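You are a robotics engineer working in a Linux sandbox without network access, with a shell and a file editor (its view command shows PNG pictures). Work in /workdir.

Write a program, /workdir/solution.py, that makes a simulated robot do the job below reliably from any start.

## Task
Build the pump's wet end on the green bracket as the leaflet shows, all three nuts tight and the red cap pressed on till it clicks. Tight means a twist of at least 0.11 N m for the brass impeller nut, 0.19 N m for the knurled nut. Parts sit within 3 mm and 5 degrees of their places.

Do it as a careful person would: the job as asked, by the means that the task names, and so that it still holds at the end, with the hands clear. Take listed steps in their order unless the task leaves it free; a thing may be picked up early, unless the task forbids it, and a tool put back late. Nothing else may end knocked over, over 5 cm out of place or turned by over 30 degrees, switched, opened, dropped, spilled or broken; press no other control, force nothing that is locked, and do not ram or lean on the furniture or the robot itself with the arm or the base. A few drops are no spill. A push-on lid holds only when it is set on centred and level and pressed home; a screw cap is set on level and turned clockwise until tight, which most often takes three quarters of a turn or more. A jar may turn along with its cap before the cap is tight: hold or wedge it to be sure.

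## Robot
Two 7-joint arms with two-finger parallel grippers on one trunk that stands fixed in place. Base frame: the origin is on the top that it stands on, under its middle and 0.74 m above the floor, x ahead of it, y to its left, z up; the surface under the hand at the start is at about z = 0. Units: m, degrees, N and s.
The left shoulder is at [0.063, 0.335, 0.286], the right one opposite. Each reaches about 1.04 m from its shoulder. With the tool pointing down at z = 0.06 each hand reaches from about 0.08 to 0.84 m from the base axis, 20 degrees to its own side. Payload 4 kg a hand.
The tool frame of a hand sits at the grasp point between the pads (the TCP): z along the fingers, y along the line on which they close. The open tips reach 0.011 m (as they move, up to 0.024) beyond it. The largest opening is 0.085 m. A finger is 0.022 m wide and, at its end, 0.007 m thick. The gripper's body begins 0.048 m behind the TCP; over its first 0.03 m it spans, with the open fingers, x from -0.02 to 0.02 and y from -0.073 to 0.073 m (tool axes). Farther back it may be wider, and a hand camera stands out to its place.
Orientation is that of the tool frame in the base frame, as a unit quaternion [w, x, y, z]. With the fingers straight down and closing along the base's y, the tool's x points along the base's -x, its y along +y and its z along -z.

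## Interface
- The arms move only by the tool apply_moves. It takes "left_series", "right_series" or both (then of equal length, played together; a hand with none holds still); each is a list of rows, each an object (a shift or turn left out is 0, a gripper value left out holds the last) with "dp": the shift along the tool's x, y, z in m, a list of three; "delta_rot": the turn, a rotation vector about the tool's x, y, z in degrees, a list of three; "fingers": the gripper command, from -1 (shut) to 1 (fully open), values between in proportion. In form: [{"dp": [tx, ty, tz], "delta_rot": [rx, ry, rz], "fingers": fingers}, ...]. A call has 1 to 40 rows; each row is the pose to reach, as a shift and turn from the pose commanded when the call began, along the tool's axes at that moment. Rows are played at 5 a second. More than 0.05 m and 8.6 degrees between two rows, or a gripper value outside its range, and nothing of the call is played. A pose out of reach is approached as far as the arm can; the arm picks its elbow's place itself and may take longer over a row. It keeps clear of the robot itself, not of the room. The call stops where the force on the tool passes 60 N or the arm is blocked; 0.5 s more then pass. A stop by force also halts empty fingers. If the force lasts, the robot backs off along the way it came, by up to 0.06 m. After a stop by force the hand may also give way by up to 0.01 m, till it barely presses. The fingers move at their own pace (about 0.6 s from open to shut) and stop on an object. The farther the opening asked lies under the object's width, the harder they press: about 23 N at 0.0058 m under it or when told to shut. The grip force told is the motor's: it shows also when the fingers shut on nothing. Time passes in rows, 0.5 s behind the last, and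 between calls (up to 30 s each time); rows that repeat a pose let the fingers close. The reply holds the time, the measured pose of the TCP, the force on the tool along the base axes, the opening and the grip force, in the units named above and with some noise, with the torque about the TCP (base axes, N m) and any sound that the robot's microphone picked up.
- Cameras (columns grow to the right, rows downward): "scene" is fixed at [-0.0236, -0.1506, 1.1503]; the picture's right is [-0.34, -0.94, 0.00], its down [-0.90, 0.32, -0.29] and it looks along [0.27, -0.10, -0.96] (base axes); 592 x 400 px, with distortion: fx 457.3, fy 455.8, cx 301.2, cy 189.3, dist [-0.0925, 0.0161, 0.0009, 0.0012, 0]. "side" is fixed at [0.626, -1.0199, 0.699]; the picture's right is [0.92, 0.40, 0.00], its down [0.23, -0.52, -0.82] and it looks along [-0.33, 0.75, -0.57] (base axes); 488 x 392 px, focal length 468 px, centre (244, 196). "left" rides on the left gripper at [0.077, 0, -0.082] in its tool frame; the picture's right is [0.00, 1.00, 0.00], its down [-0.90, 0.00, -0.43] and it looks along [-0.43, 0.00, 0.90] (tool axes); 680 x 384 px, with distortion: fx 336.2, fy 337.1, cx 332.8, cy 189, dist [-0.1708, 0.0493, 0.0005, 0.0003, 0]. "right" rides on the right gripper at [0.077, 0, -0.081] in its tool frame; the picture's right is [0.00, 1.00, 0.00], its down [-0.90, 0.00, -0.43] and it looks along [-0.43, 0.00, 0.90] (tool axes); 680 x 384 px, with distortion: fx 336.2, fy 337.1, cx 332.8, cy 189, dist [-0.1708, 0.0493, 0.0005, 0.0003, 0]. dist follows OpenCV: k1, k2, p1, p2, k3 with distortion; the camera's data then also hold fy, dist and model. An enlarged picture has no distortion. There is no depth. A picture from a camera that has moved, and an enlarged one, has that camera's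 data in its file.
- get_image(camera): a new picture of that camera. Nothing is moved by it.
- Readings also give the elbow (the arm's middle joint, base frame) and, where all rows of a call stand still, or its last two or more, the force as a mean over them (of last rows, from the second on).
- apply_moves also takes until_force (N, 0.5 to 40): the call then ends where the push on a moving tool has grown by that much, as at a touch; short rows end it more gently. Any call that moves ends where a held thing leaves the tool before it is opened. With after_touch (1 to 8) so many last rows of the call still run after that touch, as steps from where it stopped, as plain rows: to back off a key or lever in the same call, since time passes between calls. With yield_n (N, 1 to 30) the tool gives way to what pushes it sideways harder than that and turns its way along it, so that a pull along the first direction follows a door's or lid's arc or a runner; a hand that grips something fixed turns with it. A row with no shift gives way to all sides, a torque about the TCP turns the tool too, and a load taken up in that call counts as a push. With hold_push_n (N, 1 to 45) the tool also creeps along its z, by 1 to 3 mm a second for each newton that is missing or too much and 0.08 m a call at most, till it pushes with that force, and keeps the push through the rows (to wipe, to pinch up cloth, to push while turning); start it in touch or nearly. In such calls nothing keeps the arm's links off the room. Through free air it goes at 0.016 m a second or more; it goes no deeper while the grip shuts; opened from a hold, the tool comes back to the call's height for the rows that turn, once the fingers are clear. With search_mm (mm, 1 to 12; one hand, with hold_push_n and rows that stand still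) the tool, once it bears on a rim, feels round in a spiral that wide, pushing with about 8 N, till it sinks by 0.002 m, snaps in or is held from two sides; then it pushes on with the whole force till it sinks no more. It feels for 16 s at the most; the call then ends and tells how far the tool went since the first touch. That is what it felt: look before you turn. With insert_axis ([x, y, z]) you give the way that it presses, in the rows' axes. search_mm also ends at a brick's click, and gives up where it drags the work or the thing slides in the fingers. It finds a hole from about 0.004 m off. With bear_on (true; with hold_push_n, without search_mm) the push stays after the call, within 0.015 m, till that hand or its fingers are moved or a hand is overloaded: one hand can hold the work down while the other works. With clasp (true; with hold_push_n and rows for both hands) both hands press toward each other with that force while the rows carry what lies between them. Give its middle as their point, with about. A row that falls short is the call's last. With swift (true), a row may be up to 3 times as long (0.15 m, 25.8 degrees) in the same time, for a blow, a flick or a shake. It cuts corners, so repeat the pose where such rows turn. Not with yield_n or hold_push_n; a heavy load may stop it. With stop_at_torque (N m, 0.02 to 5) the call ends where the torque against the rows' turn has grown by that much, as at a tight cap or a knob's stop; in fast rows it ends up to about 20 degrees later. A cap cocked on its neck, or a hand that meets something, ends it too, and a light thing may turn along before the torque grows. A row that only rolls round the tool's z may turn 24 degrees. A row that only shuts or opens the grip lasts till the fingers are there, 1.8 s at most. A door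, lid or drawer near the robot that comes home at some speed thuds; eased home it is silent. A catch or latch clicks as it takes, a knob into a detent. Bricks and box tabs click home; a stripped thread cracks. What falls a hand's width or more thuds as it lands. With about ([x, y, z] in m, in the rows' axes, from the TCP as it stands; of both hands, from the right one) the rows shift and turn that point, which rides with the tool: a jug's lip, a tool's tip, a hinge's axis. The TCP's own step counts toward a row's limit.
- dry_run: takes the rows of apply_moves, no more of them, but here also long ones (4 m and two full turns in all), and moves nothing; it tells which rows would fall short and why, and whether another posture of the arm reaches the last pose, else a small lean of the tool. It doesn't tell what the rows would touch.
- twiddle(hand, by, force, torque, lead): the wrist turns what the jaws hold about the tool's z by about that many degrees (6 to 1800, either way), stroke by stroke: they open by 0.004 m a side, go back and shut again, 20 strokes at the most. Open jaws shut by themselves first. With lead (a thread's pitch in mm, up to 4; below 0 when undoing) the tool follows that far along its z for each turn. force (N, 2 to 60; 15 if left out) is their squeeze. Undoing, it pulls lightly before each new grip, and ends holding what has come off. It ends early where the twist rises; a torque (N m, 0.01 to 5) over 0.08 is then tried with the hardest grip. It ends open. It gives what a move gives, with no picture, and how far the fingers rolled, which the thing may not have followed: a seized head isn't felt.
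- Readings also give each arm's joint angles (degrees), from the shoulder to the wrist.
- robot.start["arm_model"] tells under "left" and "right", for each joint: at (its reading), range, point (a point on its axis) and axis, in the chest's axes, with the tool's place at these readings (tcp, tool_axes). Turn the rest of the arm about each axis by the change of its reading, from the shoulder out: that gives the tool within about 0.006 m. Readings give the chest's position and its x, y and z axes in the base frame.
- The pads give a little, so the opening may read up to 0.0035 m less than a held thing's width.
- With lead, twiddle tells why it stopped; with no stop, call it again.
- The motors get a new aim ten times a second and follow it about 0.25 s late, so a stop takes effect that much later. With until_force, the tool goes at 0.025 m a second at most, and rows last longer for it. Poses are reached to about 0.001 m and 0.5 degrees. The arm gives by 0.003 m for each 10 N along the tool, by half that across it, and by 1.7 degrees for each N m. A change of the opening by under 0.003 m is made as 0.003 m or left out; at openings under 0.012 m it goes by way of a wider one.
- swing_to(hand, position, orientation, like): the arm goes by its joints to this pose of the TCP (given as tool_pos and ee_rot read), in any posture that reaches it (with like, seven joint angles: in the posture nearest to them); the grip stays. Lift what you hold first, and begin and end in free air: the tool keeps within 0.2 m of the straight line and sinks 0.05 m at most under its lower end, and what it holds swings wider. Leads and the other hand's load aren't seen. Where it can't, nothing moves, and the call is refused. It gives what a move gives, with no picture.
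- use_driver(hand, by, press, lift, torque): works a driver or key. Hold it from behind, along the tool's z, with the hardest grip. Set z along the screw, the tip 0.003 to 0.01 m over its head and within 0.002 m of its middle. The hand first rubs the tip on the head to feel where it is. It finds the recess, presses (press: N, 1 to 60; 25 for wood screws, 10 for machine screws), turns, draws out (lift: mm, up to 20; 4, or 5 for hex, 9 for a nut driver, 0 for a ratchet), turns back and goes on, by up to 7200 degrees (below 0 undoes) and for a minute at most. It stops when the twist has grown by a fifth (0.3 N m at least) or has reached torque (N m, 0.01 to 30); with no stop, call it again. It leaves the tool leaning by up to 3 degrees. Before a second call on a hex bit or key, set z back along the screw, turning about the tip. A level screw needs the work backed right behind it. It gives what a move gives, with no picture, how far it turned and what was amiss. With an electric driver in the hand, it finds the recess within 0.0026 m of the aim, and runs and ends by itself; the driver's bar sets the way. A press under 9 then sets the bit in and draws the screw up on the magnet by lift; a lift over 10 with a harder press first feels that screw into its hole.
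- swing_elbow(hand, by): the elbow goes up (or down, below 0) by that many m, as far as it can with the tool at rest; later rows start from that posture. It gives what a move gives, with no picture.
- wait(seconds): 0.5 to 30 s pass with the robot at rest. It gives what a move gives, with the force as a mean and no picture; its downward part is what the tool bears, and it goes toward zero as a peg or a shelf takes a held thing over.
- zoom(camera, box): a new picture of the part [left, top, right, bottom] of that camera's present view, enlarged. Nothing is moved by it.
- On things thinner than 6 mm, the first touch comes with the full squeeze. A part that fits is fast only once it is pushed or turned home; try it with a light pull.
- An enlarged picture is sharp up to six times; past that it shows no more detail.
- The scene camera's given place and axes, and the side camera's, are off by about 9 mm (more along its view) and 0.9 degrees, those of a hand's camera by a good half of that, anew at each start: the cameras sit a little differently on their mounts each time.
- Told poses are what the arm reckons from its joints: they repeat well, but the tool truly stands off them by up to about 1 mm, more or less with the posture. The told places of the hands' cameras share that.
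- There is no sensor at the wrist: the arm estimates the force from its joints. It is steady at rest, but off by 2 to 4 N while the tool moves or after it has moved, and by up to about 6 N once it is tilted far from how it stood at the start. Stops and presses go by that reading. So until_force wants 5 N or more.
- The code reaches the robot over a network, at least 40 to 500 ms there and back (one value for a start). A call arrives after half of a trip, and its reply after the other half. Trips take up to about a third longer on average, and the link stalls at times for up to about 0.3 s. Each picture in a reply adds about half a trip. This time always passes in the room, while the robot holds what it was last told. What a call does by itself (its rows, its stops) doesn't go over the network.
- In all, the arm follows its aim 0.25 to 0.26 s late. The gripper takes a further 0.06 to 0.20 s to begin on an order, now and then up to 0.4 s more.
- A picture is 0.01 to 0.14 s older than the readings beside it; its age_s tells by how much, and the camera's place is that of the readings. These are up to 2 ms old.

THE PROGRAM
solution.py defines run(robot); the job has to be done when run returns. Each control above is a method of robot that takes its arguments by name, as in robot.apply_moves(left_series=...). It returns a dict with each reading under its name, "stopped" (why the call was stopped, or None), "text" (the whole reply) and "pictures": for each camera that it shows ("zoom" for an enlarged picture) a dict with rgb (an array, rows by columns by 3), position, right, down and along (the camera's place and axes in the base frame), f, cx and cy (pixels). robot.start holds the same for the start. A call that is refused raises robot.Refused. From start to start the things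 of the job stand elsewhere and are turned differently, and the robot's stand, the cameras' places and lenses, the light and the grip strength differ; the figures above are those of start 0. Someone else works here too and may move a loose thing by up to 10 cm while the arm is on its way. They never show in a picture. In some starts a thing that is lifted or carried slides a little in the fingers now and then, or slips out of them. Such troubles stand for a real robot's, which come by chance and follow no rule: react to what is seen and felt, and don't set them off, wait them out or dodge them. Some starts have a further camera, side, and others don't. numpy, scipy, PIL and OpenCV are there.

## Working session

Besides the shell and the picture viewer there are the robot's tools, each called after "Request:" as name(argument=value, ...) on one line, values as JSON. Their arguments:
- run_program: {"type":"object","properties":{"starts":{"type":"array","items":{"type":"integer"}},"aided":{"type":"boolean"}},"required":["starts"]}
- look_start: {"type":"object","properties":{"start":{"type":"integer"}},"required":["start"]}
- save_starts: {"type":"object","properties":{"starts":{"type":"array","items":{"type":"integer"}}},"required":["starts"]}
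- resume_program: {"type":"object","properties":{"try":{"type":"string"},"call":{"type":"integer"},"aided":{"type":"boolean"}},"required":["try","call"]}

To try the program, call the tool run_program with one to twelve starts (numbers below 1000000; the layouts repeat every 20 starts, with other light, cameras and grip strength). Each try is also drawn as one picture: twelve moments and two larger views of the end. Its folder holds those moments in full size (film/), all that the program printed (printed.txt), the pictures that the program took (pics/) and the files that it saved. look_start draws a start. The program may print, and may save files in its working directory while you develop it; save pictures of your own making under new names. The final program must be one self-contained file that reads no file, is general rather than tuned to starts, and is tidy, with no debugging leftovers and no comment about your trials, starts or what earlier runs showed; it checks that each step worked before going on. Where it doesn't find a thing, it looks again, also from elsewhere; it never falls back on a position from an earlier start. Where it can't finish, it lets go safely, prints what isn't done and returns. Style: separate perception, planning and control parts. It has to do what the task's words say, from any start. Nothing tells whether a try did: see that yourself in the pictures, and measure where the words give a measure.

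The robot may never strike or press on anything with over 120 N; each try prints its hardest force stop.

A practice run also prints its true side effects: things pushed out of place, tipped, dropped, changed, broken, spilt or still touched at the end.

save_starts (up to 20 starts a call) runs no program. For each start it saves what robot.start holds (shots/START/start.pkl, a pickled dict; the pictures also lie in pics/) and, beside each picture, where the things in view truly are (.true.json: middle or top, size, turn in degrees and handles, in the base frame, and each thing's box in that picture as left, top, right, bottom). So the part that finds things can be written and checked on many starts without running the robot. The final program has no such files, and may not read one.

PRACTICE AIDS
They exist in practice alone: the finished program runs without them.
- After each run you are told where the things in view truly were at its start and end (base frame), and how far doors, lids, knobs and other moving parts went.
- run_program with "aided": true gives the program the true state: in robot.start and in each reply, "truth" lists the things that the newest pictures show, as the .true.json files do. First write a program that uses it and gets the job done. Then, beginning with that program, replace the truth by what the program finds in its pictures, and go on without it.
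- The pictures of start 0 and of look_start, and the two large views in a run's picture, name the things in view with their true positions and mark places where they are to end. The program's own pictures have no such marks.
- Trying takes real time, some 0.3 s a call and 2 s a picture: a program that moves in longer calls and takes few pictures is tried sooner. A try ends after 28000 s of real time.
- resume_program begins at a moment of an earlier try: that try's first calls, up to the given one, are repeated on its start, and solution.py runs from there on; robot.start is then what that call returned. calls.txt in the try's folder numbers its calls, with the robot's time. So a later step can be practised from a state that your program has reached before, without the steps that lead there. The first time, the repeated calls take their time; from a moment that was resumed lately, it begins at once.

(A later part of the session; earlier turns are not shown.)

```bash
cd /workdir && sed -n 2130,2589p solution.py
```

```text
# ======================================================================================
# Control: fetching the parts
# ======================================================================================

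class Picker:
    """Takes parts from the bench."""

    def __init__(self, crew, scout):
        self.crew, self.scout, self.room = crew, scout, crew.room

    def fetch(self, kind):
        """Returns a hand that holds such a part as it is to be fitted; till then, it is set down and taken anew."""
        if self.scout.missing(kind) > 0:
            self.search(kind)
        things = self.likely(kind) or [thing for thing in self.room.loose if thing.kind.part is kind]
        for _ in range(4):
            if self.pick_up(things).suits:
                return self.crew.active
            things = [self.set_down(self.crew.active)]
        raise Trouble("it cannot be taken as it has to be fitted")

    def likely(self, kind):
        """The parts of a kind that are worth a try."""
        undoubted = [thing for thing in self.room.loose if thing.kind.part is kind and not thing.doubted]
        return self.room.known(kind) or undoubted

    def search(self, kind):
        """Looks for a part round the working hand and the bracket; failing that, takes stock of the whole bench."""
        self.room.upset.add(kind)
        self.scout.survey([kind], self.crew.active.pose.p, 0.3, 3)
        self.scout.search_round_bracket(kind)
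        if not self.likely(kind):
            self.crew.go_home(self.crew.active)
            for thing in self.room.loose:
                thing.score = 0.0
            self.scout.survey(PARTS, self.room.bracket.p, 0.34, 14)

    def forget(self, things):
        self.room.loose = [other for other in self.room.loose
                           if all(length(other.pose.p - thing.pose.p) > 0.012 for thing in things)]

    def approach(self, things):
        """Brings a hand, the working one if it can, over one of the things, for the best grasp that can be made."""
        costs = {grasp: grasp.cost for thing in things for grasp in plan_grasps(self.crew.arms, self.room, thing)}
        for _ in range(min(len(costs), 50)):
            idle = {side for side, hand in self.crew.hands.items() if hand is not self.crew.active}
            grasp = min(costs, key=lambda grasp: costs[grasp] + 12 * (grasp.side in idle))
            costs = {other: cost + other.likeness(grasp) for other, cost in costs.items() if other is not grasp}
            hand = self.crew.hands[grasp.side]
            self.scout.calibrate(hand)
            self.crew.engage(hand)
            hand.opening = grasp.opening
            if self.crew.try_to_go(hand, grasp.hover, [grasp.pose]):
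                return hand, grasp
        self.forget(things)
        self.room.misses += [Grasp(thing, "", 0, 0) for thing in things] * 2
        raise Trouble("none is to be seen within reach")

    def spot(self, hand, grasp):
        """Looks what stands under the hovering hand. Returns the grasp, set right by what is seen."""
        thing = grasp.thing
        view = hand.look_at(thing, 10 * MM)
        seen = recognise(view, [thing], 8 * MM, self.room.possible()) or make_out(view, thing)
        if seen and length(seen.pose.p - thing.pose.p) > 3 * MM:
            seen = recognise(hand.look_at(seen, 10 * MM), [seen], 8 * MM, self.room.possible()) or seen
        self.forget([thing])
        if seen:
            self.scout.enter(seen)
        if not (seen and seen.rests_like(thing)):
            raise Trouble("it is no longer as it was")
        return grasp.adjusted(seen)

    def spot_closely(self, hand, grasp):
        """Looks once more at an upright part that the fingers have come near to."""
        thing = grasp.thing
        if thing.kind in PARTS:
            seen = fit_standing([hand.look_at(thing)], thing.kind, thing.pose)
            if seen.score < 0.55 * min(thing.score, 0.7):
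                self.forget([thing])
                raise Trouble("it is no longer as it was")
            thing.pose = seen.pose
        return grasp.adjusted(thing)

    def pick_up(self, things):
        hand, grasp = self.approach(things)
        try:
            grasp = self.take(hand, self.spot(hand, grasp))
        except Trouble:
            self.room.misses.append(grasp)
            raise
        self.room.misses = [miss for miss in self.room.misses if miss not in self.room.misses_at(grasp.thing)]
        on_the_work = grasp.thing.pose.p[2] > 2 * PLATE_TOP
        hand.move(grasp.pose.shifted(UP * max(HOVER, on_the_work * (SHAFT_TOP + 0.015 - grasp.thing.pose.p[2]))))
        return grasp

    def take(self, hand, grasp):
        """Goes down from over a part and shuts the fingers on it."""
        thing, kind = grasp.thing, grasp.thing.kind
        self.scout.scan(hand, [hand.look()])
        if self.room.clearance(grasp.pose.out(hand.body), thing) < -MM:
            raise Trouble("something stands in the way")
        over = grasp.pose.shifted(UP * (kind.height - kind.grip_level + 0.006))
        hand.descend(over, 2 * MM)
        hand.settle(over, within=0.7 * MM)
        grasp = self.spot_closely(hand, grasp)
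        hand.descend(grasp.pose, MM)
        hand.move(hand.aim, rest=1)
        self.spot_closely(hand, grasp)
        hand.set_opening(0)
        self.forget([thing])
        if not grasp.has_caught(hand.width):
            hand.set_opening(grasp.opening)
            raise Trouble("the fingers missed it")
        hand.held, hand.grip = Thing(kind.part, hand.pose.inverse() @ thing.pose @ kind.attitude), hand.width
        hand.held.pose.p[1] -= hand.held.pose.out(UP * kind.part.height / 2)[1]
        return grasp

    def set_down(self, hand):
        """Leaves the held part in a free place, upright if the hand can lean that far."""
        leans = [lean for _, lean in plan_righting(hand.held.pose)]
        if leans[0] > 25:
            self.crew.go_home(hand, 25)
        plan = partial(plan_set_downs, self.crew.arms, hand.side, self.room, hand.held, hand.body)
        goals = (goal for spare, lean in product((50, 1000), leans) for goal in islice(plan(lean, spare), 25))
        goal = next((goal for goal in goals if self.crew.try_to_go(hand, goal.shifted(UP * 0.02), [goal])), None)
        if goal is None:
            raise Trouble("there is no free place to set it down")
        hand.lower(goal.shifted(-UP * 2 * MM), 6, goal.p[2] + 2 * MM, step=0.005)
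        thing = at_rest(hand.held.kind, hand.load)
        hand.let_go()
        self.room.loose.append(thing)
        hand.move(hand.aim.shifted(UP * HOVER))
        return thing


# ======================================================================================
# Control: fitting the parts
# ======================================================================================

OVER_THE_WORK = 0.18        # the height of a hand that looks at the work
SIDES_OF_VIEW = (0, -35, 35, -70)  # turns of that hand; bright steel looks different from each side
LOWEST_TURNING_TIPS = 0.128  # lower than this, fingers that turn a knurled nut would meet the cover's inlet


def is_seated(seen, step):
    return bool(seen) and seen.pose.p[2] < step.seat.p[2] + 2.8 * MM


class Fitter:
    """Puts parts on the bracket and makes them fast."""

    def __init__(self, crew, scout):
        self.crew, self.scout, self.room = crew, scout, crew.room
        self.offers = dict.fromkeys(STEPS, 0)  # how often each step's part has been held over its seat

    def check_load(self, hand):
        """Looks how the part lies in the fingers."""
        seen = fit_held(hand.look_at(Thing(hand.held.kind, hand.load), 8 * MM), hand.held)
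        if seen.score < (0.25 if seen.kind.faint else 0.35):
            raise Trouble("it does not lie in the fingers as it should")
        hand.held = seen
        if hand.load.tilt > (4 if seen.kind in NUTS else 9):
            raise Trouble("it lies askew in the fingers")

    def line_up(self, hand, step):
        """Holds the part just over its shaft or stud. Returns its seat, as measured from there, and the tool's yaw."""
        seat = hand.bracket @ step.seat
        yaw = plan_fitting_yaw(hand.arm, hand.held, seat, hand.bracket)
        if step.kind in NUTS:
            yaw += SIDES_OF_VIEW[self.offers[step] % len(SIDES_OF_VIEW)]
        self.crew.travel(hand, tool_over(hand.held, seat.at_height(step.entry + 0.015), yaw), rest=4)
        self.offers[step] += 1
        self.check_load(hand)
        view = hand.look(hand.bracket.out(box_points((-0.07, -0.05, 0), (0.07, 0.05, SHAFT_TOP))))
        view.cover(hand.load.out(step.kind.hull))
        seat = refit_bracket(view, self.scout.bracket_shape(hand.bracket), hand.bracket) @ step.seat
        hand.settle(tool_over(hand.held, seat.at_height(step.entry + 0.004), yaw))
        return seat, yaw

    def put_on(self, hand, step):
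        """Lowers the held part onto its shaft or stud and leaves it there."""
        for _ in range(3):
            seat, yaw = self.line_up(hand, step)
            way = self.start_nut if step.pitch else self.nest if step.kind in CASINGS else self.slide_on
            if way(hand, step, seat, yaw):
                return
            hand.move(hand.aim.shifted(UP * (step.entry + 0.015 - hand.load.p[2])))
        raise Trouble("it does not go down")

    def slide_on(self, hand, step, seat, yaw):
        """Lowers the part as far as the shaft lets the hand go, and lets it go there. Returns whether it went down."""
        goal = tool_over(hand.held, seat.shifted(-UP * 1.5 * MM), yaw)
        goal = goal.at_height(max(goal.p[2], SHAFT_TOP - PALM_BEHIND_TCP + 1.5 * MM))
        over_the_tip = tool_over(hand.held, seat.at_height(step.entry - MM), yaw)
        deep_enough = over_the_tip.p[2] if step.kind is CAP else goal.p[2] + 3.5 * MM
        if not hand.lower(goal, 10, deep_enough):
            hand.feel_about()
            if not hand.lower(hand.pose.at_height(goal.p[2]), 10, deep_enough):
                return False
        hand.let_go()
        return True

    def nest(self, hand, step, seat, yaw):
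        """Sets a casing over its spigot and lets it go there. Returns whether it went down."""
        seated = tool_over(hand.held, seat, yaw)
        over = seated.shifted(UP * 6 * MM)
        if not hand.lower(over, 10, over.p[2] + MM):
            return False
        hand.settle(over)
        deep_enough = seated.p[2] + 1.3 * MM
        if not hand.lower(seated.shifted(-UP * 2 * MM), 8, deep_enough, step=0.004):
            hand.feel_about()
            if hand.pose.p[2] > deep_enough:
                return False
        hand.let_go()
        return True

    def start_nut(self, hand, step, seat, yaw):
        """Presses the nut on its thread and gives it half a turn. Returns whether it went onto the thread."""
        deep_enough = tool_over(hand.held, seat.at_height(step.entry - step.lead_in), yaw).p[2]
        if not hand.lower(tool_over(hand.held, seat, yaw), 7, deep_enough, step=0.004):
            hand.feel_about()
            if hand.pose.p[2] > deep_enough + step.lead_in / 2:
                return False
        axis = Pose(hand.aim.out(hand.held.pose.p))
        half_turn = [axis.nudged([0, 0, 0, 0, 0, -by]) @ axis.inverse() @ hand.aim for by in range(8, 161, 8)]
        hand.follow(half_turn, hold_push_n=5)
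        if hand.pose.p[2] > deep_enough:
            return False
        hand.let_go()
        return True

    def rise(self, hand):
        hand.move(hand.aim.at_height(max(OVER_THE_WORK, hand.aim.p[2] + 0.02)), rest=4)

    def go_over(self, hand, step, turned=0):
        """Brings the empty hand to where it looks down on a seat."""
        seat = hand.bracket @ step.seat
        nothing = Thing(step.kind, Pose.tool([0, 0, 0], 0).inverse())
        yaw = plan_fitting_yaw(hand.arm, nothing, seat, hand.bracket) + turned
        hand.opening = min(WIDEST, step.kind.grip_width + 12 * MM)
        self.crew.travel(hand, Pose.tool(seat.at_height(max(OVER_THE_WORK, seat.p[2] + 0.06)).p, yaw), rest=4)

    def look_for(self, hand, step):
        """The part on or over its seat, looked for from several sides; or None."""
        self.rise(hand)
        for turned in SIDES_OF_VIEW:
            self.go_over(hand, step, turned)
            seen = self.examine(hand, step)
            if seen:
                return seen
        return None

    def find(self, hand, step):
        return self.examine(hand, step) or self.look_for(hand, step)

    def examine(self, hand, step):
        """The part as it is seen on or over its seat, or None."""
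        seat = hand.bracket @ step.seat
        others = [thing for other, thing in self.room.fitted.items() if other is not step]
        view = hand.look_at(Thing(step.kind, seat), 0.012)
        seen = fit_seated(view, step.kind, seat, others)
        return seen if is_on_the_work(view, seen) else None

    def free_rim(self, hand, step):
        """Sees to it that an impeller does not lean with its rim on the casing under it, where it would jam the nut.

        The casing is shifted toward the rim's high side; if it lies too deep for that, the impeller the other way.
        """
        under = STEPS[STEPS.index(step) - 1]
        shifted, sense = (step, 1) if under.kind.lean else (under, -1)
        for _ in range(3):
            impeller = self.find(hand, step)
            if not is_seated(impeller, step) or impeller.pose.tilt < 0.9:
                return
            way = sense * direction(heading(impeller.pose.R[:, 2]))
            self.go_over(hand, shifted)
            grasp = Grasp(Thing(shifted.kind, hand.bracket @ shifted.seat), hand.side, hand.aim.yaw, 0)
            hand.descend(grasp.pose, 2 * MM)
            hand.set_opening(0)
            for by in (2 * MM, 0.4 * MM):
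                hand.move(grasp.pose.shifted(way * by), rest=2)
            hand.set_opening(grasp.opening)
            self.rise(hand)

    def reach_for_nut(self, hand, step):
        """Sets the open fingers round a nut that is on its thread. Returns how far it stands over its seat."""
        hand.move(hand.aim, rest=2)
        nut = self.find(hand, step)
        if nut is None:
            self.room.fitted.pop(step, None)
            raise Trouble("it is not on its thread")
        seat = hand.bracket @ step.seat
        gap = nut.pose.p[2] - seat.p[2]
        yaw = hand.pose.yaw + (wrap(nut.pose.yaw - hand.pose.yaw, 60) if step.kind.flats else 0)
        goal = Grasp(Thing(step.kind, seat.at_height(nut.pose.p[2])), hand.side, yaw, 0).pose
        if step.kind is KNURLED_NUT:
            lowest = LOWEST_TURNING_TIPS + tip_reach(step.kind.grip_width) + np.clip(gap, 0, 2.5 * MM)
            goal = goal.at_height(max(goal.p[2], lowest))
        if hand.pose.p[2] > goal.p[2] + 4 * MM:
            hand.move(goal.at_height(hand.aim.p[2]))
            hand.descend(goal, 2 * MM)
        hand.settle(goal, within=0.6 * MM)
        return gap

    def run_down(self, hand, step):
        """Turns a nut of the cover down till it nearly bears; any farther, and alone, it would tip the cover."""
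        for _ in range(6):
            by = 360 * (self.reach_for_nut(hand, step) - 0.6 * MM) / (step.pitch * MM)
            if by < 90 or hand.twiddle(min(by, 900), step.pitch, 1.15 * step.torque) or by <= 900:
                return
        raise Trouble("it does not run down")

    def tighten(self, hand, step):
        """Turns a nut till it twice withstands more twist than it has to."""
        for _ in range(7):
            by = 360 * self.reach_for_nut(hand, step) / (step.pitch * MM)
            if hand.twiddle(np.clip(by + 360, 360, 900), step.pitch, 1.15 * step.torque):
                if any(hand.twiddle(60, step.pitch, factor * step.torque) for factor in (1.7, 1.15)):
                    return
        raise Trouble("it does not get tight")

    def tighten_cover(self):
        """Tightens the cover's nuts. If one gets tight too high up, the other has tipped the cover and is eased off."""
        hand = self.crew.active
        for step, other in (COVER_NUTS[::-1], COVER_NUTS):
            self.go_over(hand, step)
            self.tighten(hand, step)
            self.rise(hand)
            nut = self.find(hand, step)
            if nut and nut.pose.p[2] > step.seat.p[2] + 2 * MM:
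                self.go_over(hand, other)
                self.reach_for_nut(hand, other)
                hand.twiddle(-400, -other.pitch, 5 * other.torque)
                raise Trouble("the cover is not level")

    def press_home(self, hand, step):
        """Presses the cap down with the nearly shut fingers, till it clicks."""
        seat = hand.bracket @ step.seat
        over = Pose.tool(seat.at_height(step.entry + CAP.height + 0.006 + tip_reach(0)).p, hand.pose.yaw)
        hand.move(over)
        hand.set_opening(0.016)
        for _ in range(3):
            hand.feel(over.shifted(-UP * 0.036), 38, step=0.002)
            hand.follow(straight(hand.aim, over))
            if hand.link.has_heard("snap", "click"):
                hand.set_opening(WIDEST)
                return
        raise Trouble("it does not click")


# ======================================================================================
# Control: the job
# ======================================================================================

ATTEMPTS = 30  # at one step
REPEATS = 7    # of one and the same trouble at one step


class Job:
    """Goes through the steps of the leaflet."""

    def __init__(self, robot):
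        self.crew = Crew(robot)
        self.scout, self.room = Scout(self.crew), self.crew.room
        self.picker, self.fitter = Picker(self.crew, self.scout), Fitter(self.crew, self.scout)

    def persist(self, name, action):
        """Tries an action till it works, getting clear after each failure."""
        troubles = []
        while len(troubles) < ATTEMPTS and all(troubles.count(trouble) < REPEATS for trouble in troubles):
            try:
                return action()
            except Trouble as trouble:
                print(f"Trouble with the {name}: {trouble}.")
                troubles.append(str(trouble))
                self.get_clear()
        raise Trouble(f"the {name} could not be managed")

    def get_clear(self):
        """Lifts the working hand away from what it was at, and sets down what it holds."""
        hand = self.crew.active
        if hand:
            with suppress(Trouble):
                if not hand.held and hand.opening < 0.02:
                    hand.set_opening(0.03)
                way = straight(hand.aim, hand.aim.at_height(max(hand.aim.p[2] + 0.02, 0.2)), 0.025)
                way = takewhile(lambda pose: box_gaps(pose.out(hand.body), *STAND_PLATE).min() > 0, way)
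                hand.follow([hand.aim, *way])
                if hand.aim.p[2] > 0.19 and abs(hand.angles[6]) > 170:
                    hand.unwind()
                if hand.held:
                    self.picker.set_down(hand)

    def prepare(self):
        self.scout.map_bench()
        self.persist("survey", lambda: self.scout.survey(PARTS, self.room.bracket.p, HOME_HEIGHT, 8))

    def do(self, step):
        self.persist(step.kind.name, partial(self.fit, step))
        if step is COVER_NUTS[-1]:
            self.persist("knurled nuts", self.clamp_cover)

    def clamp_cover(self):
        """Tightens the cover's nuts; one that has been found missing from its stud is first put there."""
        for step in COVER_NUTS:
            if step not in self.room.fitted:
                self.fit(step)
        self.fitter.tighten_cover()

    def fit(self, step):
        """Gets a part onto its seat, unless an earlier attempt has left it there, and makes it fast."""
        fitter = self.fitter
        if self.crew.active and self.crew.active.held:
            self.picker.set_down(self.crew.active)
        if not (fitter.offers[step] and self.scout.missing(step.kind) > 0 and self.is_in_place(step)):
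            hand = self.picker.fetch(step.kind)
            self.crew.link.sounds = ""
            fitter.put_on(hand, step)
        hand = self.crew.active
        if step.kind is CAP:
            fitter.press_home(hand, step)
        elif step.kind is BRASS_NUT:
            fitter.tighten(hand, step)
        elif step.kind is KNURLED_NUT:
            fitter.run_down(hand, step)
        fitter.rise(hand)
        if step.kind is IMPELLER:
            fitter.free_rim(hand, step)
        if step.kind is not KNURLED_NUT and not is_seated(fitter.find(hand, step), step):
            raise Trouble("it is not to be seen on its seat")
        self.room.fitted[step] = Thing(step.kind, hand.bracket @ step.seat)

    def is_in_place(self, step):
        """Whether the part is on its seat or ready to be driven there. One that has stuck counts as loose again."""
        seen = self.fitter.look_for(self.crew.active, step)
        if seen and not (step.pitch or step.kind is CAP or is_seated(seen, step)):
            self.room.loose.append(replace(seen, pose=Pose.upright(seen.pose.p, seen.pose.yaw)))
            return False
        return bool(seen)

    def stand_clear(self):
        self.get_clear()
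        if self.crew.active:
            with suppress(Trouble):
                self.crew.go_home(self.crew.active)


def run(robot):
    job, left = Job(robot), list(STEPS)
    try:
        job.prepare()
        while left:
            job.do(left[0])
            left.pop(0)
    except Trouble as trouble:
        print(f"Stopping: {trouble}.")
    job.stand_clear()
    print("Not done: " + ", ".join(step.kind.name for step in left) + "." if left else "The wet end is built.")
```

Request:
run_program(starts=[420,421,422,423,424,425,426,427,428,429])

```text
start 420: the program ran to its end; ended at 1454 s after 581 calls; force stops 0; side effects: none; picture: runs/069_start420/film.png
truly, at the start (base frame, m): ceramic seal ring middle [0.322, 0.008, 0.005], turned -22.0 degrees; spring seal middle [0.243, -0.159, 0.008], turned 63.0 degrees; steel seal chamber middle [0.12, 0.189, 0.014], turned 18.0 degrees; impeller middle [0.108, -0.118, 0.011], turned -21.0 degrees; impeller middle [0.16, -0.17, 0.011], turned 139.0 degrees; impeller middle [0.19, -0.092, 0.011], turned -131.0 degrees; diffuser ring middle [0.275, -0.426, 0.013], turned 15.0 degrees; diffuser ring middle [0.56, -0.439, 0.013], turned 135.0 degrees; inlet cover middle [0.58, -0.253, 0.027], turned 70.0 degrees; brass impeller nut middle [0.5, -0.164, 0.008], turned 28.0 degrees; knurled nut middle [0.715, -0.413, 0.009], turned -132.0 degrees; knurled nut middle [0.472, -0.293, 0.009], turned 126.0 degrees; red dust cap middle [0.461, -0.031, 0.008], turned 44.0 degrees; leaflet middle [0.586, 0.077, 0.133], turned -46.0 degrees
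truly, at the end (base frame, m): ceramic seal ring middle [0.368, -0.127, 0.038], turned 170.0 degrees; spring seal middle [0.368, -0.127, 0.051], turned 80.0 degrees; steel seal chamber middle [0.368, -0.128, 0.048], turned 108.0 degrees; impeller middle [0.368, -0.127, 0.092], turned 14.0 degrees; impeller middle [0.368, -0.127, 0.114], turned 74.0 degrees; impeller middle [0.368, -0.127, 0.07], turned -166.0 degrees; diffuser ring middle [0.368, -0.128, 0.092], turned 50.0 degrees; diffuser ring middle [0.368, -0.128, 0.07], turned 114.0 degrees; inlet cover middle [0.368, -0.127, 0.129], turned -45.0 degrees; brass impeller nut middle [0.368, -0.127, 0.134], turned 80.0 degrees; knurled nut middle [0.404, -0.164, 0.127], turned 79.0 degrees; knurled nut middle [0.331, -0.09, 0.126], turned 149.0 degrees; red dust cap middle [0.368, -0.127, 0.152], turned 93.0 degrees; leaflet middle [0.586, 0.077, 0.133], turned -46.0 degrees
Trouble with the spring seal: it is no longer as it was.
Trouble with the brass nut: it lies askew in the fingers.
The wet end is built.

start 421: the program ran to its end; ended at 1350 s after 595 calls; force stops 0; side effects: none; picture: runs/069_start421/film.png
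truly, at the start (base frame, m): ceramic seal ring middle [0.388, 0.13, 0.005], turned 77.0 degrees; spring seal middle [0.299, 0.338, 0.008], turned -164.0 degrees; steel seal chamber middle [0.385, 0.265, 0.014], turned -35.0 degrees; impeller middle [0.206, 0.432, 0.011], turned 46.0 degrees; impeller middle [0.524, 0.42, 0.011], turned -97.0 degrees; impeller middle [0.368, 0.441, 0.011], turned -162.0 degrees; diffuser ring middle [0.227, 0.329, 0.013], turned -168.0 degrees; diffuser ring middle [0.402, 0.035, 0.013], turned -151.0 degrees; inlet cover middle [0.259, -0.124, 0.027], turned 88.0 degrees; brass impeller nut middle [0.103, -0.223, 0.008], turned 164.0 degrees; knurled nut middle [0.079, -0.024, 0.009], turned 140.0 degrees; knurled nut middle [0.308, -0.236, 0.009], turned 106.0 degrees; red dust cap middle [0.405, -0.125, 0.008], turned 60.0 degrees; leaflet middle [0.568, 0.096, 0.133], turned -93.0 degrees; diffuser carton middle [0.59, 0.68, 0.06], turned -86.0 degrees
truly, at the end (base frame, m): ceramic seal ring middle [0.27, 0.149, 0.038], turned 57.0 degrees; spring seal middle [0.27, 0.15, 0.051], turned -98.0 degrees; steel seal chamber middle [0.27, 0.15, 0.048], turned -5.0 degrees; impeller middle [0.27, 0.15, 0.114], turned 27.0 degrees; impeller middle [0.27, 0.15, 0.092], turned -153.0 degrees; impeller middle [0.27, 0.15, 0.07], turned 146.0 degrees; diffuser ring middle [0.27, 0.15, 0.092], turned 130.0 degrees; diffuser ring middle [0.271, 0.15, 0.07], turned -171.0 degrees; inlet cover middle [0.27, 0.15, 0.129], turned 90.0 degrees; brass impeller nut middle [0.27, 0.15, 0.133], turned -101.0 degrees; knurled nut middle [0.27, 0.202, 0.126], turned 160.0 degrees; knurled nut middle [0.27, 0.098, 0.126], turned -130.0 degrees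; red dust cap middle [0.27, 0.15, 0.152], turned -160.0 degrees; leaflet middle [0.568, 0.096, 0.133], turned -93.0 degrees
Trouble with the diffuser ring: the diffuser ring left the fingers.
The wet end is built.

start 422: the program ran to its end; ended at 1388 s after 523 calls; force stops 0; side effects: none; picture: runs/069_start422/film.png
truly, at the start (base frame, m): ceramic seal ring middle [0.25, 0.269, 0.005], turned 149.0 degrees; spring seal middle [0.275, 0.184, 0.008], turned -57.0 degrees; steel seal chamber middle [0.163, 0.213, 0.014], turned 46.0 degrees; impeller middle [0.392, 0.12, 0.011], turned -76.0 degrees; impeller middle [0.092, 0.087, 0.011], turned -62.0 degrees; impeller middle [0.235, 0.448, 0.011], turned 100.0 degrees; diffuser ring middle [0.134, -0.138, 0.013], turned -46.0 degrees; diffuser ring middle [0.247, -0.279, 0.013], turned 88.0 degrees; inlet cover middle [0.376, -0.258, 0.027], turned -32.0 degrees; brass impeller nut middle [0.191, -0.064, 0.008], turned 176.0 degrees; knurled nut middle [0.343, -0.061, 0.009], turned -71.0 degrees; knurled nut middle [0.369, -0.38, 0.009], turned -41.0 degrees; red dust cap middle [0.252, -0.148, 0.008], turned 70.0 degrees; leaflet middle [0.574, -0.03, 0.133], turned -88.0 degrees
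truly, at the end (base frame, m): ceramic seal ring middle [0.27, 0.051, 0.038], turned -95.0 degrees; spring seal middle [0.27, 0.05, 0.051], turned -57.0 degrees; steel seal chamber middle [0.27, 0.05, 0.048], turned 46.0 degrees; impeller middle [0.27, 0.05, 0.07], turned -90.0 degrees; impeller middle [0.27, 0.05, 0.092], turned -90.0 degrees; impeller middle [0.27, 0.05, 0.114], turned -31.0 degrees; diffuser ring middle [0.27, 0.05, 0.071], turned -97.0 degrees; diffuser ring middle [0.27, 0.05, 0.093], turned 21.0 degrees; inlet cover middle [0.27, 0.051, 0.129], turned -90.0 degrees; brass impeller nut middle [0.27, 0.05, 0.134], turned 19.0 degrees; knurled nut middle [0.27, -0.002, 0.127], turned -148.0 degrees; knurled nut middle [0.27, 0.102, 0.126], turned -80.0 degrees; red dust cap middle [0.27, 0.051, 0.152], turned 94.0 degrees; leaflet middle [0.574, -0.03, 0.133], turned -88.0 degrees
Trouble with the ceramic seal ring: it is no longer as it was.
The wet end is built.

start 423: the program ran to its end; ended at 1294 s after 556 calls; force stops 0; side effects: none; picture: runs/069_start423/film.png
truly, at the start (base frame, m): ceramic seal ring middle [0.456, 0.335, 0.005], turned 121.0 degrees; spring seal middle [0.498, 0.442, 0.008], turned -59.0 degrees; steel seal chamber middle [0.248, 0.34, 0.014], turned 121.0 degrees; impeller middle [0.372, 0.327, 0.011], turned -154.0 degrees; impeller middle [0.182, -0.021, 0.011], turned 35.0 degrees; impeller middle [0.453, 0.204, 0.011], turned 61.0 degrees; diffuser ring middle [0.147, 0.238, 0.013], turned -54.0 degrees; diffuser ring middle [0.31, -0.176, 0.013], turned 176.0 degrees; inlet cover middle [0.217, -0.349, 0.027], turned -174.0 degrees; brass impeller nut middle [0.247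, -0.076, 0.008], turned -58.0 degrees; knurled nut middle [0.139, -0.213, 0.009], turned -172.0 degrees; knurled nut middle [0.507, -0.121, 0.009], turned 35.0 degrees; red dust cap middle [0.206, 0.152, 0.008], turned 171.0 degrees; diffuser carton middle [0.64, 0.63, 0.06], turned -86.0 degrees; leaflet middle [0.62, 0.151, 0.133], turned -90.0 degrees
truly, at the end (base frame, m): ceramic seal ring middle [0.32, 0.099, 0.038], turned -168.0 degrees; spring seal middle [0.32, 0.1, 0.051], turned -34.0 degrees; steel seal chamber middle [0.32, 0.1, 0.048], turned 91.0 degrees; impeller middle [0.32, 0.1, 0.07], turned 150.0 degrees; impeller middle [0.32, 0.1, 0.092], turned 30.0 degrees; impeller middle [0.32, 0.1, 0.114], turned 89.0 degrees; diffuser ring middle [0.32, 0.1, 0.093], turned -70.0 degrees; diffuser ring middle [0.321, 0.099, 0.071], turned 156.0 degrees; inlet cover middle [0.32, 0.101, 0.129], turned -90.0 degrees; brass impeller nut middle [0.32, 0.1, 0.134], turned 85.0 degrees; knurled nut middle [0.32, 0.152, 0.126], turned 32.0 degrees; knurled nut middle [0.32, 0.048, 0.127], turned -163.0 degrees; red dust cap middle [0.32, 0.101, 0.152], turned -174.0 degrees
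The wet end is built.

start 424: the program ran to its end; ended at 1236 s after 793 calls; force stops 0; side effects: none; picture: runs/069_start424/film.png
truly, at the start (base frame, m): ceramic seal ring middle [0.392, 0.352, 0.005], turned 25.0 degrees; spring seal middle [0.324, 0.45, 0.008], turned 96.0 degrees; steel seal chamber middle [0.451, 0.277, 0.014], turned 22.0 degrees; impeller middle [0.473, 0.083, 0.011], turned -172.0 degrees; impeller middle [0.438, 0.532, 0.011], turned -170.0 degrees; impeller middle [0.199, 0.384, 0.011], turned 50.0 degrees; diffuser ring middle [0.456, -0.203, 0.013], turned 32.0 degrees; diffuser ring middle [0.118, -0.062, 0.013], turned -129.0 degrees; inlet cover middle [0.332, 0.029, 0.027], turned 171.0 degrees; brass impeller nut middle [0.212, 0.057, 0.008], turned 63.0 degrees; knurled nut middle [0.45, 0.167, 0.009], turned 14.0 degrees; knurled nut middle [0.256, -0.195, 0.009], turned -138.0 degrees; red dust cap middle [0.201, 0.297, 0.008], turned -97.0 degrees; leaflet middle [0.624, 0.274, 0.133], turned -89.0 degrees
truly, at the end (base frame, m): ceramic seal ring middle [0.32, 0.201, 0.038], turned -148.0 degrees; spring seal middle [0.32, 0.2, 0.051], turned -2.0 degrees; steel seal chamber middle [0.321, 0.201, 0.048], turned 112.0 degrees; impeller middle [0.32, 0.2, 0.093], turned -90.0 degrees; impeller middle [0.32, 0.2, 0.071], turned 29.0 degrees; impeller middle [0.32, 0.2, 0.115], turned -30.0 degrees; diffuser ring middle [0.321, 0.2, 0.071], turned 133.0 degrees; diffuser ring middle [0.321, 0.2, 0.093], turned -165.0 degrees; inlet cover middle [0.332, 0.029, 0.027], turned 171.0 degrees; brass impeller nut middle [0.381, -0.088, 0.008], turned -36.0 degrees; knurled nut middle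 [0.45, 0.167, 0.009], turned 14.0 degrees; knurled nut middle [0.256, -0.195, 0.009], turned -138.0 degrees; red dust cap middle [0.201, 0.297, 0.008], turned -97.0 degrees; leaflet middle [0.624, 0.274, 0.133], turned -89.0 degrees
Trouble with the impeller: the impeller left the fingers.
Trouble with the brass nut: the brass nut left the fingers.
Trouble with the brass nut: it does not go down.
Trouble with the brass nut: the brass nut left the fingers.
Trouble with the brass nut: the brass nut left the fingers.
Trouble with the brass nut: it is no longer as it was.
Trouble with the brass nut: it is no longer as it was.
Trouble with the brass nut: it is no longer as it was.
Trouble with the brass nut: it is no longer as it was.
Trouble with the brass nut: it lies askew in the fingers.
Trouble with the brass nut: the brass nut left the fingers.
Trouble with the brass nut: it is no longer as it was.
Trouble with the brass nut: it is no longer as it was.
Trouble with the brass nut: it is no longer as it was.
Stopping: the brass nut could not be managed.
Not done: brass nut, inlet cover, knurled nut, knurled nut, red cap.

start 425: the program ran to its end; ended at 1599 s after 608 calls; force stops 0; side effects: none; picture: runs/069_start425/film.png
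truly, at the start (base frame, m): ceramic seal ring middle [0.099, 0.09, 0.005], turned 103.0 degrees; spring seal middle [0.094, 0.043, 0.008], turned -107.0 degrees; steel seal chamber middle [0.383, 0.271, 0.014], turned 41.0 degrees; impeller middle [0.104, -0.024, 0.011], turned -173.0 degrees; impeller middle [0.243, 0.145, 0.011], turned -22.0 degrees; impeller middle [0.137, 0.168, 0.011], turned 60.0 degrees; diffuser ring middle [0.374, -0.155, 0.013], turned 19.0 degrees; diffuser ring middle [0.091, -0.442, 0.013], turned -130.0 degrees; inlet cover middle [0.238, -0.328, 0.027], turned -54.0 degrees; brass impeller nut middle [0.31, 0.11, 0.008], turned -50.0 degrees; knurled nut middle [0.125, -0.199, 0.009], turned -74.0 degrees; knurled nut middle [0.074, -0.222, 0.009], turned 29.0 degrees; red dust cap middle [0.34, 0.018, 0.008], turned 138.0 degrees; leaflet middle [0.532, -0.03, 0.133], turned -89.0 degrees
truly, at the end (base frame, m): ceramic seal ring middle [0.22, -0.001, 0.038], turned 99.0 degrees; spring seal middle [0.22, 0.0, 0.051], turned -113.0 degrees; steel seal chamber middle [0.22, 0.0, 0.048], turned -64.0 degrees; impeller middle [0.22, 0.0, 0.114], turned 89.0 degrees; impeller middle [0.22, 0.0, 0.07], turned -31.0 degrees; impeller middle [0.22, 0.0, 0.092], turned 150.0 degrees; diffuser ring middle [0.22, 0.0, 0.071], turned -82.0 degrees; diffuser ring middle [0.22, -0.001, 0.092], turned -49.0 degrees; inlet cover middle [0.219, 0.0, 0.129], turned -90.0 degrees; brass impeller nut middle [0.22, 0.0, 0.134], turned 65.0 degrees; knurled nut middle [0.22, -0.052, 0.127], turned 114.0 degrees; knurled nut middle [0.22, 0.052, 0.126], turned -29.0 degrees; red dust cap middle [0.219, 0.0, 0.152], turned 153.0 degrees
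The wet end is built.

start 426: the program ran to its end; ended at 1335 s after 509 calls; force stops 0; side effects: none; picture: runs/069_start426/film.png
truly, at the start (base frame, m): ceramic seal ring middle [0.27, 0.202, 0.005], turned 166.0 degrees; spring seal middle [0.166, 0.151, 0.008], turned -1.0 degrees; steel seal chamber middle [0.212, 0.093, 0.014], turned -43.0 degrees; impeller middle [0.23, -0.026, 0.011], turned -64.0 degrees; impeller middle [0.052, -0.09, 0.011], turned 121.0 degrees; impeller middle [0.304, 0.007, 0.011], turned 142.0 degrees; diffuser ring middle [0.204, -0.186, 0.013], turned 86.0 degrees; diffuser ring middle [0.469, -0.054, 0.013], turned 78.0 degrees; inlet cover middle [0.692, -0.293, 0.027], turned -19.0 degrees; brass impeller nut middle [0.566, -0.308, 0.008], turned 133.0 degrees; knurled nut middle [0.536, -0.127, 0.009], turned 20.0 degrees; knurled nut middle [0.541, -0.42, 0.009], turned 62.0 degrees; red dust cap middle [0.483, -0.253, 0.008], turned 164.0 degrees; leaflet middle [0.579, 0.084, 0.133], turned -45.0 degrees
truly, at the end (base frame, m): ceramic seal ring middle [0.367, -0.127, 0.038], turned 166.0 degrees; spring seal middle [0.368, -0.127, 0.051], turned 12.0 degrees; steel seal chamber middle [0.368, -0.126, 0.048], turned 47.0 degrees; impeller middle [0.368, -0.127, 0.07], turned -107.0 degrees; impeller middle [0.368, -0.127, 0.114], turned 134.0 degrees; impeller middle [0.368, -0.127, 0.092], turned 13.0 degrees; diffuser ring middle [0.368, -0.127, 0.092], turned 91.0 degrees; diffuser ring middle [0.368, -0.127, 0.07], turned 44.0 degrees; inlet cover middle [0.368, -0.126, 0.129], turned -45.0 degrees; brass impeller nut middle [0.368, -0.127, 0.134], turned -80.0 degrees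; knurled nut middle [0.331, -0.09, 0.126], turned 62.0 degrees; knurled nut middle [0.405, -0.164, 0.126], turned -175.0 degrees; red dust cap middle [0.368, -0.126, 0.152], turned -116.0 degrees; leaflet middle [0.579, 0.084, 0.133], turned -45.0 degrees
The wet end is built.

start 427: the program ran to its end; ended at 1288 s after 529 calls; force stops 0; side effects: none; picture: runs/069_start427/film.png
truly, at the start (base frame, m): ceramic seal ring middle [0.219, 0.173, 0.005], turned -39.0 degrees; spring seal middle [0.283, 0.228, 0.008], turned -140.0 degrees; steel seal chamber middle [0.173, 0.36, 0.014], turned 2.0 degrees; impeller middle [0.393, 0.289, 0.011], turned -95.0 degrees; impeller middle [0.32, 0.453, 0.011], turned -164.0 degrees; impeller middle [0.458, 0.217, 0.011], turned 151.0 degrees; diffuser ring middle [0.217, -0.032, 0.013], turned -48.0 degrees; diffuser ring middle [0.291, -0.36, 0.013], turned -8.0 degrees; inlet cover middle [0.358, -0.167, 0.027], turned -47.0 degrees; brass impeller nut middle [0.179, 0.119, 0.008], turned 91.0 degrees; knurled nut middle [0.131, -0.23, 0.009], turned -5.0 degrees; knurled nut middle [0.374, -0.279, 0.009], turned -49.0 degrees; red dust cap middle [0.449, -0.024, 0.008], turned -162.0 degrees; leaflet middle [0.626, 0.125, 0.133], turned -89.0 degrees; diffuser carton middle [0.64, 0.63, 0.06], turned -86.0 degrees
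truly, at the end (base frame, m): ceramic seal ring middle [0.32, 0.099, 0.038], turned -3.0 degrees; spring seal middle [0.32, 0.1, 0.051], turned -142.0 degrees; steel seal chamber middle [0.32, 0.101, 0.048], turned 17.0 degrees; impeller middle [0.32, 0.1, 0.07], turned -151.0 degrees; impeller middle [0.32, 0.1, 0.114], turned 89.0 degrees; impeller middle [0.32, 0.1, 0.092], turned 149.0 degrees; diffuser ring middle [0.32, 0.101, 0.071], turned -58.0 degrees; diffuser ring middle [0.32, 0.101, 0.092], turned 117.0 degrees; inlet cover middle [0.319, 0.101, 0.129], turned 90.0 degrees; brass impeller nut middle [0.32, 0.1, 0.134], turned -55.0 degrees; knurled nut middle [0.32, 0.152, 0.126], turned -160.0 degrees; knurled nut middle [0.32, 0.048, 0.127], turned 123.0 degrees; red dust cap middle [0.319, 0.101, 0.152], turned -162.0 degrees
The wet end is built.

start 428: the program ran to its end; ended at 1321 s after 556 calls; force stops 0; side effects: none; picture: runs/069_start428/film.png
truly, at the start (base frame, m): ceramic seal ring middle [0.422, 0.149, 0.005], turned 96.0 degrees; spring seal middle [0.294, -0.029, 0.008], turned -150.0 degrees; steel seal chamber middle [0.417, 0.249, 0.014], turned -123.0 degrees; impeller middle [0.314, 0.32, 0.011], turned 151.0 degrees; impeller middle [0.354, 0.418, 0.011], turned 36.0 degrees; impeller middle [0.238, 0.439, 0.011], turned -155.0 degrees; diffuser ring middle [0.235, -0.3, 0.013], turned -118.0 degrees; diffuser ring middle [0.094, -0.05, 0.013], turned -3.0 degrees; inlet cover middle [0.354, -0.149, 0.027], turned -129.0 degrees; brass impeller nut middle [0.219, 0.154, 0.008], turned 98.0 degrees; knurled nut middle [0.316, -0.277, 0.009], turned -28.0 degrees; knurled nut middle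 [0.207, -0.036, 0.009], turned -173.0 degrees; red dust cap middle [0.16, 0.151, 0.008], turned -88.0 degrees; leaflet middle [0.629, 0.078, 0.133], turned -90.0 degrees
truly, at the end (base frame, m): ceramic seal ring middle [0.319, 0.1, 0.038], turned 27.0 degrees; spring seal middle [0.32, 0.1, 0.051], turned -149.0 degrees; steel seal chamber middle [0.32, 0.099, 0.048], turned 177.0 degrees; impeller middle [0.32, 0.1, 0.092], turned 150.0 degrees; impeller middle [0.32, 0.1, 0.07], turned -29.0 degrees; impeller middle [0.32, 0.1, 0.114], turned 89.0 degrees; diffuser ring middle [0.32, 0.1, 0.071], turned 147.0 degrees; diffuser ring middle [0.32, 0.1, 0.092], turned -50.0 degrees; inlet cover middle [0.32, 0.1, 0.129], turned -90.0 degrees; brass impeller nut middle [0.32, 0.1, 0.134], turned -171.0 degrees; knurled nut middle [0.32, 0.152, 0.126], turned -18.0 degrees; knurled nut middle [0.32, 0.048, 0.127], turned -37.0 degrees; red dust cap middle [0.32, 0.1, 0.152], turned -73.0 degrees
Trouble with the impeller: the impeller left the fingers.
The wet end is built.

start 429: the program ran to its end; ended at 1433 s after 546 calls; force stops 0; side effects: none; picture: runs/069_start429/film.png
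truly, at the start (base frame, m): ceramic seal ring middle [0.538, 0.107, 0.005], turned -108.0 degrees; spring seal middle [0.297, 0.204, 0.008], turned 75.0 degrees; steel seal chamber middle [0.349, 0.302, 0.014], turned -64.0 degrees; impeller middle [0.368, 0.445, 0.011], turned 121.0 degrees; impeller middle [0.541, 0.223, 0.011], turned -32.0 degrees; impeller middle [0.554, 0.415, 0.011], turned -91.0 degrees; diffuser ring middle [0.262, -0.138, 0.013], turned 41.0 degrees; diffuser ring middle [0.057, 0.175, 0.013], turned 179.0 degrees; inlet cover middle [0.117, -0.056, 0.027], turned 44.0 degrees; brass impeller nut middle [0.48, 0.07, 0.008], turned -124.0 degrees; knurled nut middle [0.173, -0.092, 0.009], turned -121.0 degrees; knurled nut middle [0.21, 0.1, 0.009], turned -70.0 degrees; red dust cap middle [0.34, -0.077, 0.008], turned -16.0 degrees; leaflet middle [0.581, -0.098, 0.133], turned -136.0 degrees
truly, at the end (base frame, m): ceramic seal ring middle [0.368, 0.127, 0.038], turned 175.0 degrees; spring seal middle [0.368, 0.127, 0.051], turned 23.0 degrees; steel seal chamber middle [0.367, 0.128, 0.048], turned -35.0 degrees; impeller middle [0.368, 0.127, 0.092], turned 100.0 degrees; impeller middle [0.368, 0.127, 0.114], turned -20.0 degrees; impeller middle [0.368, 0.127, 0.07], turned -139.0 degrees; diffuser ring middle [0.368, 0.128, 0.071], turned 80.0 degrees; diffuser ring middle [0.368, 0.128, 0.093], turned -102.0 degrees; inlet cover middle [0.368, 0.127, 0.129], turned 44.0 degrees; brass impeller nut middle [0.368, 0.127, 0.133], turned -150.0 degrees; knurled nut middle [0.331, 0.091, 0.127], turned 121.0 degrees; knurled nut middle [0.404, 0.164, 0.126], turned -114.0 degrees; red dust cap middle [0.368, 0.128, 0.152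], turned -5.0 degrees
Trouble with the ceramic seal ring: it is no longer as it was.
The wet end is built.
```

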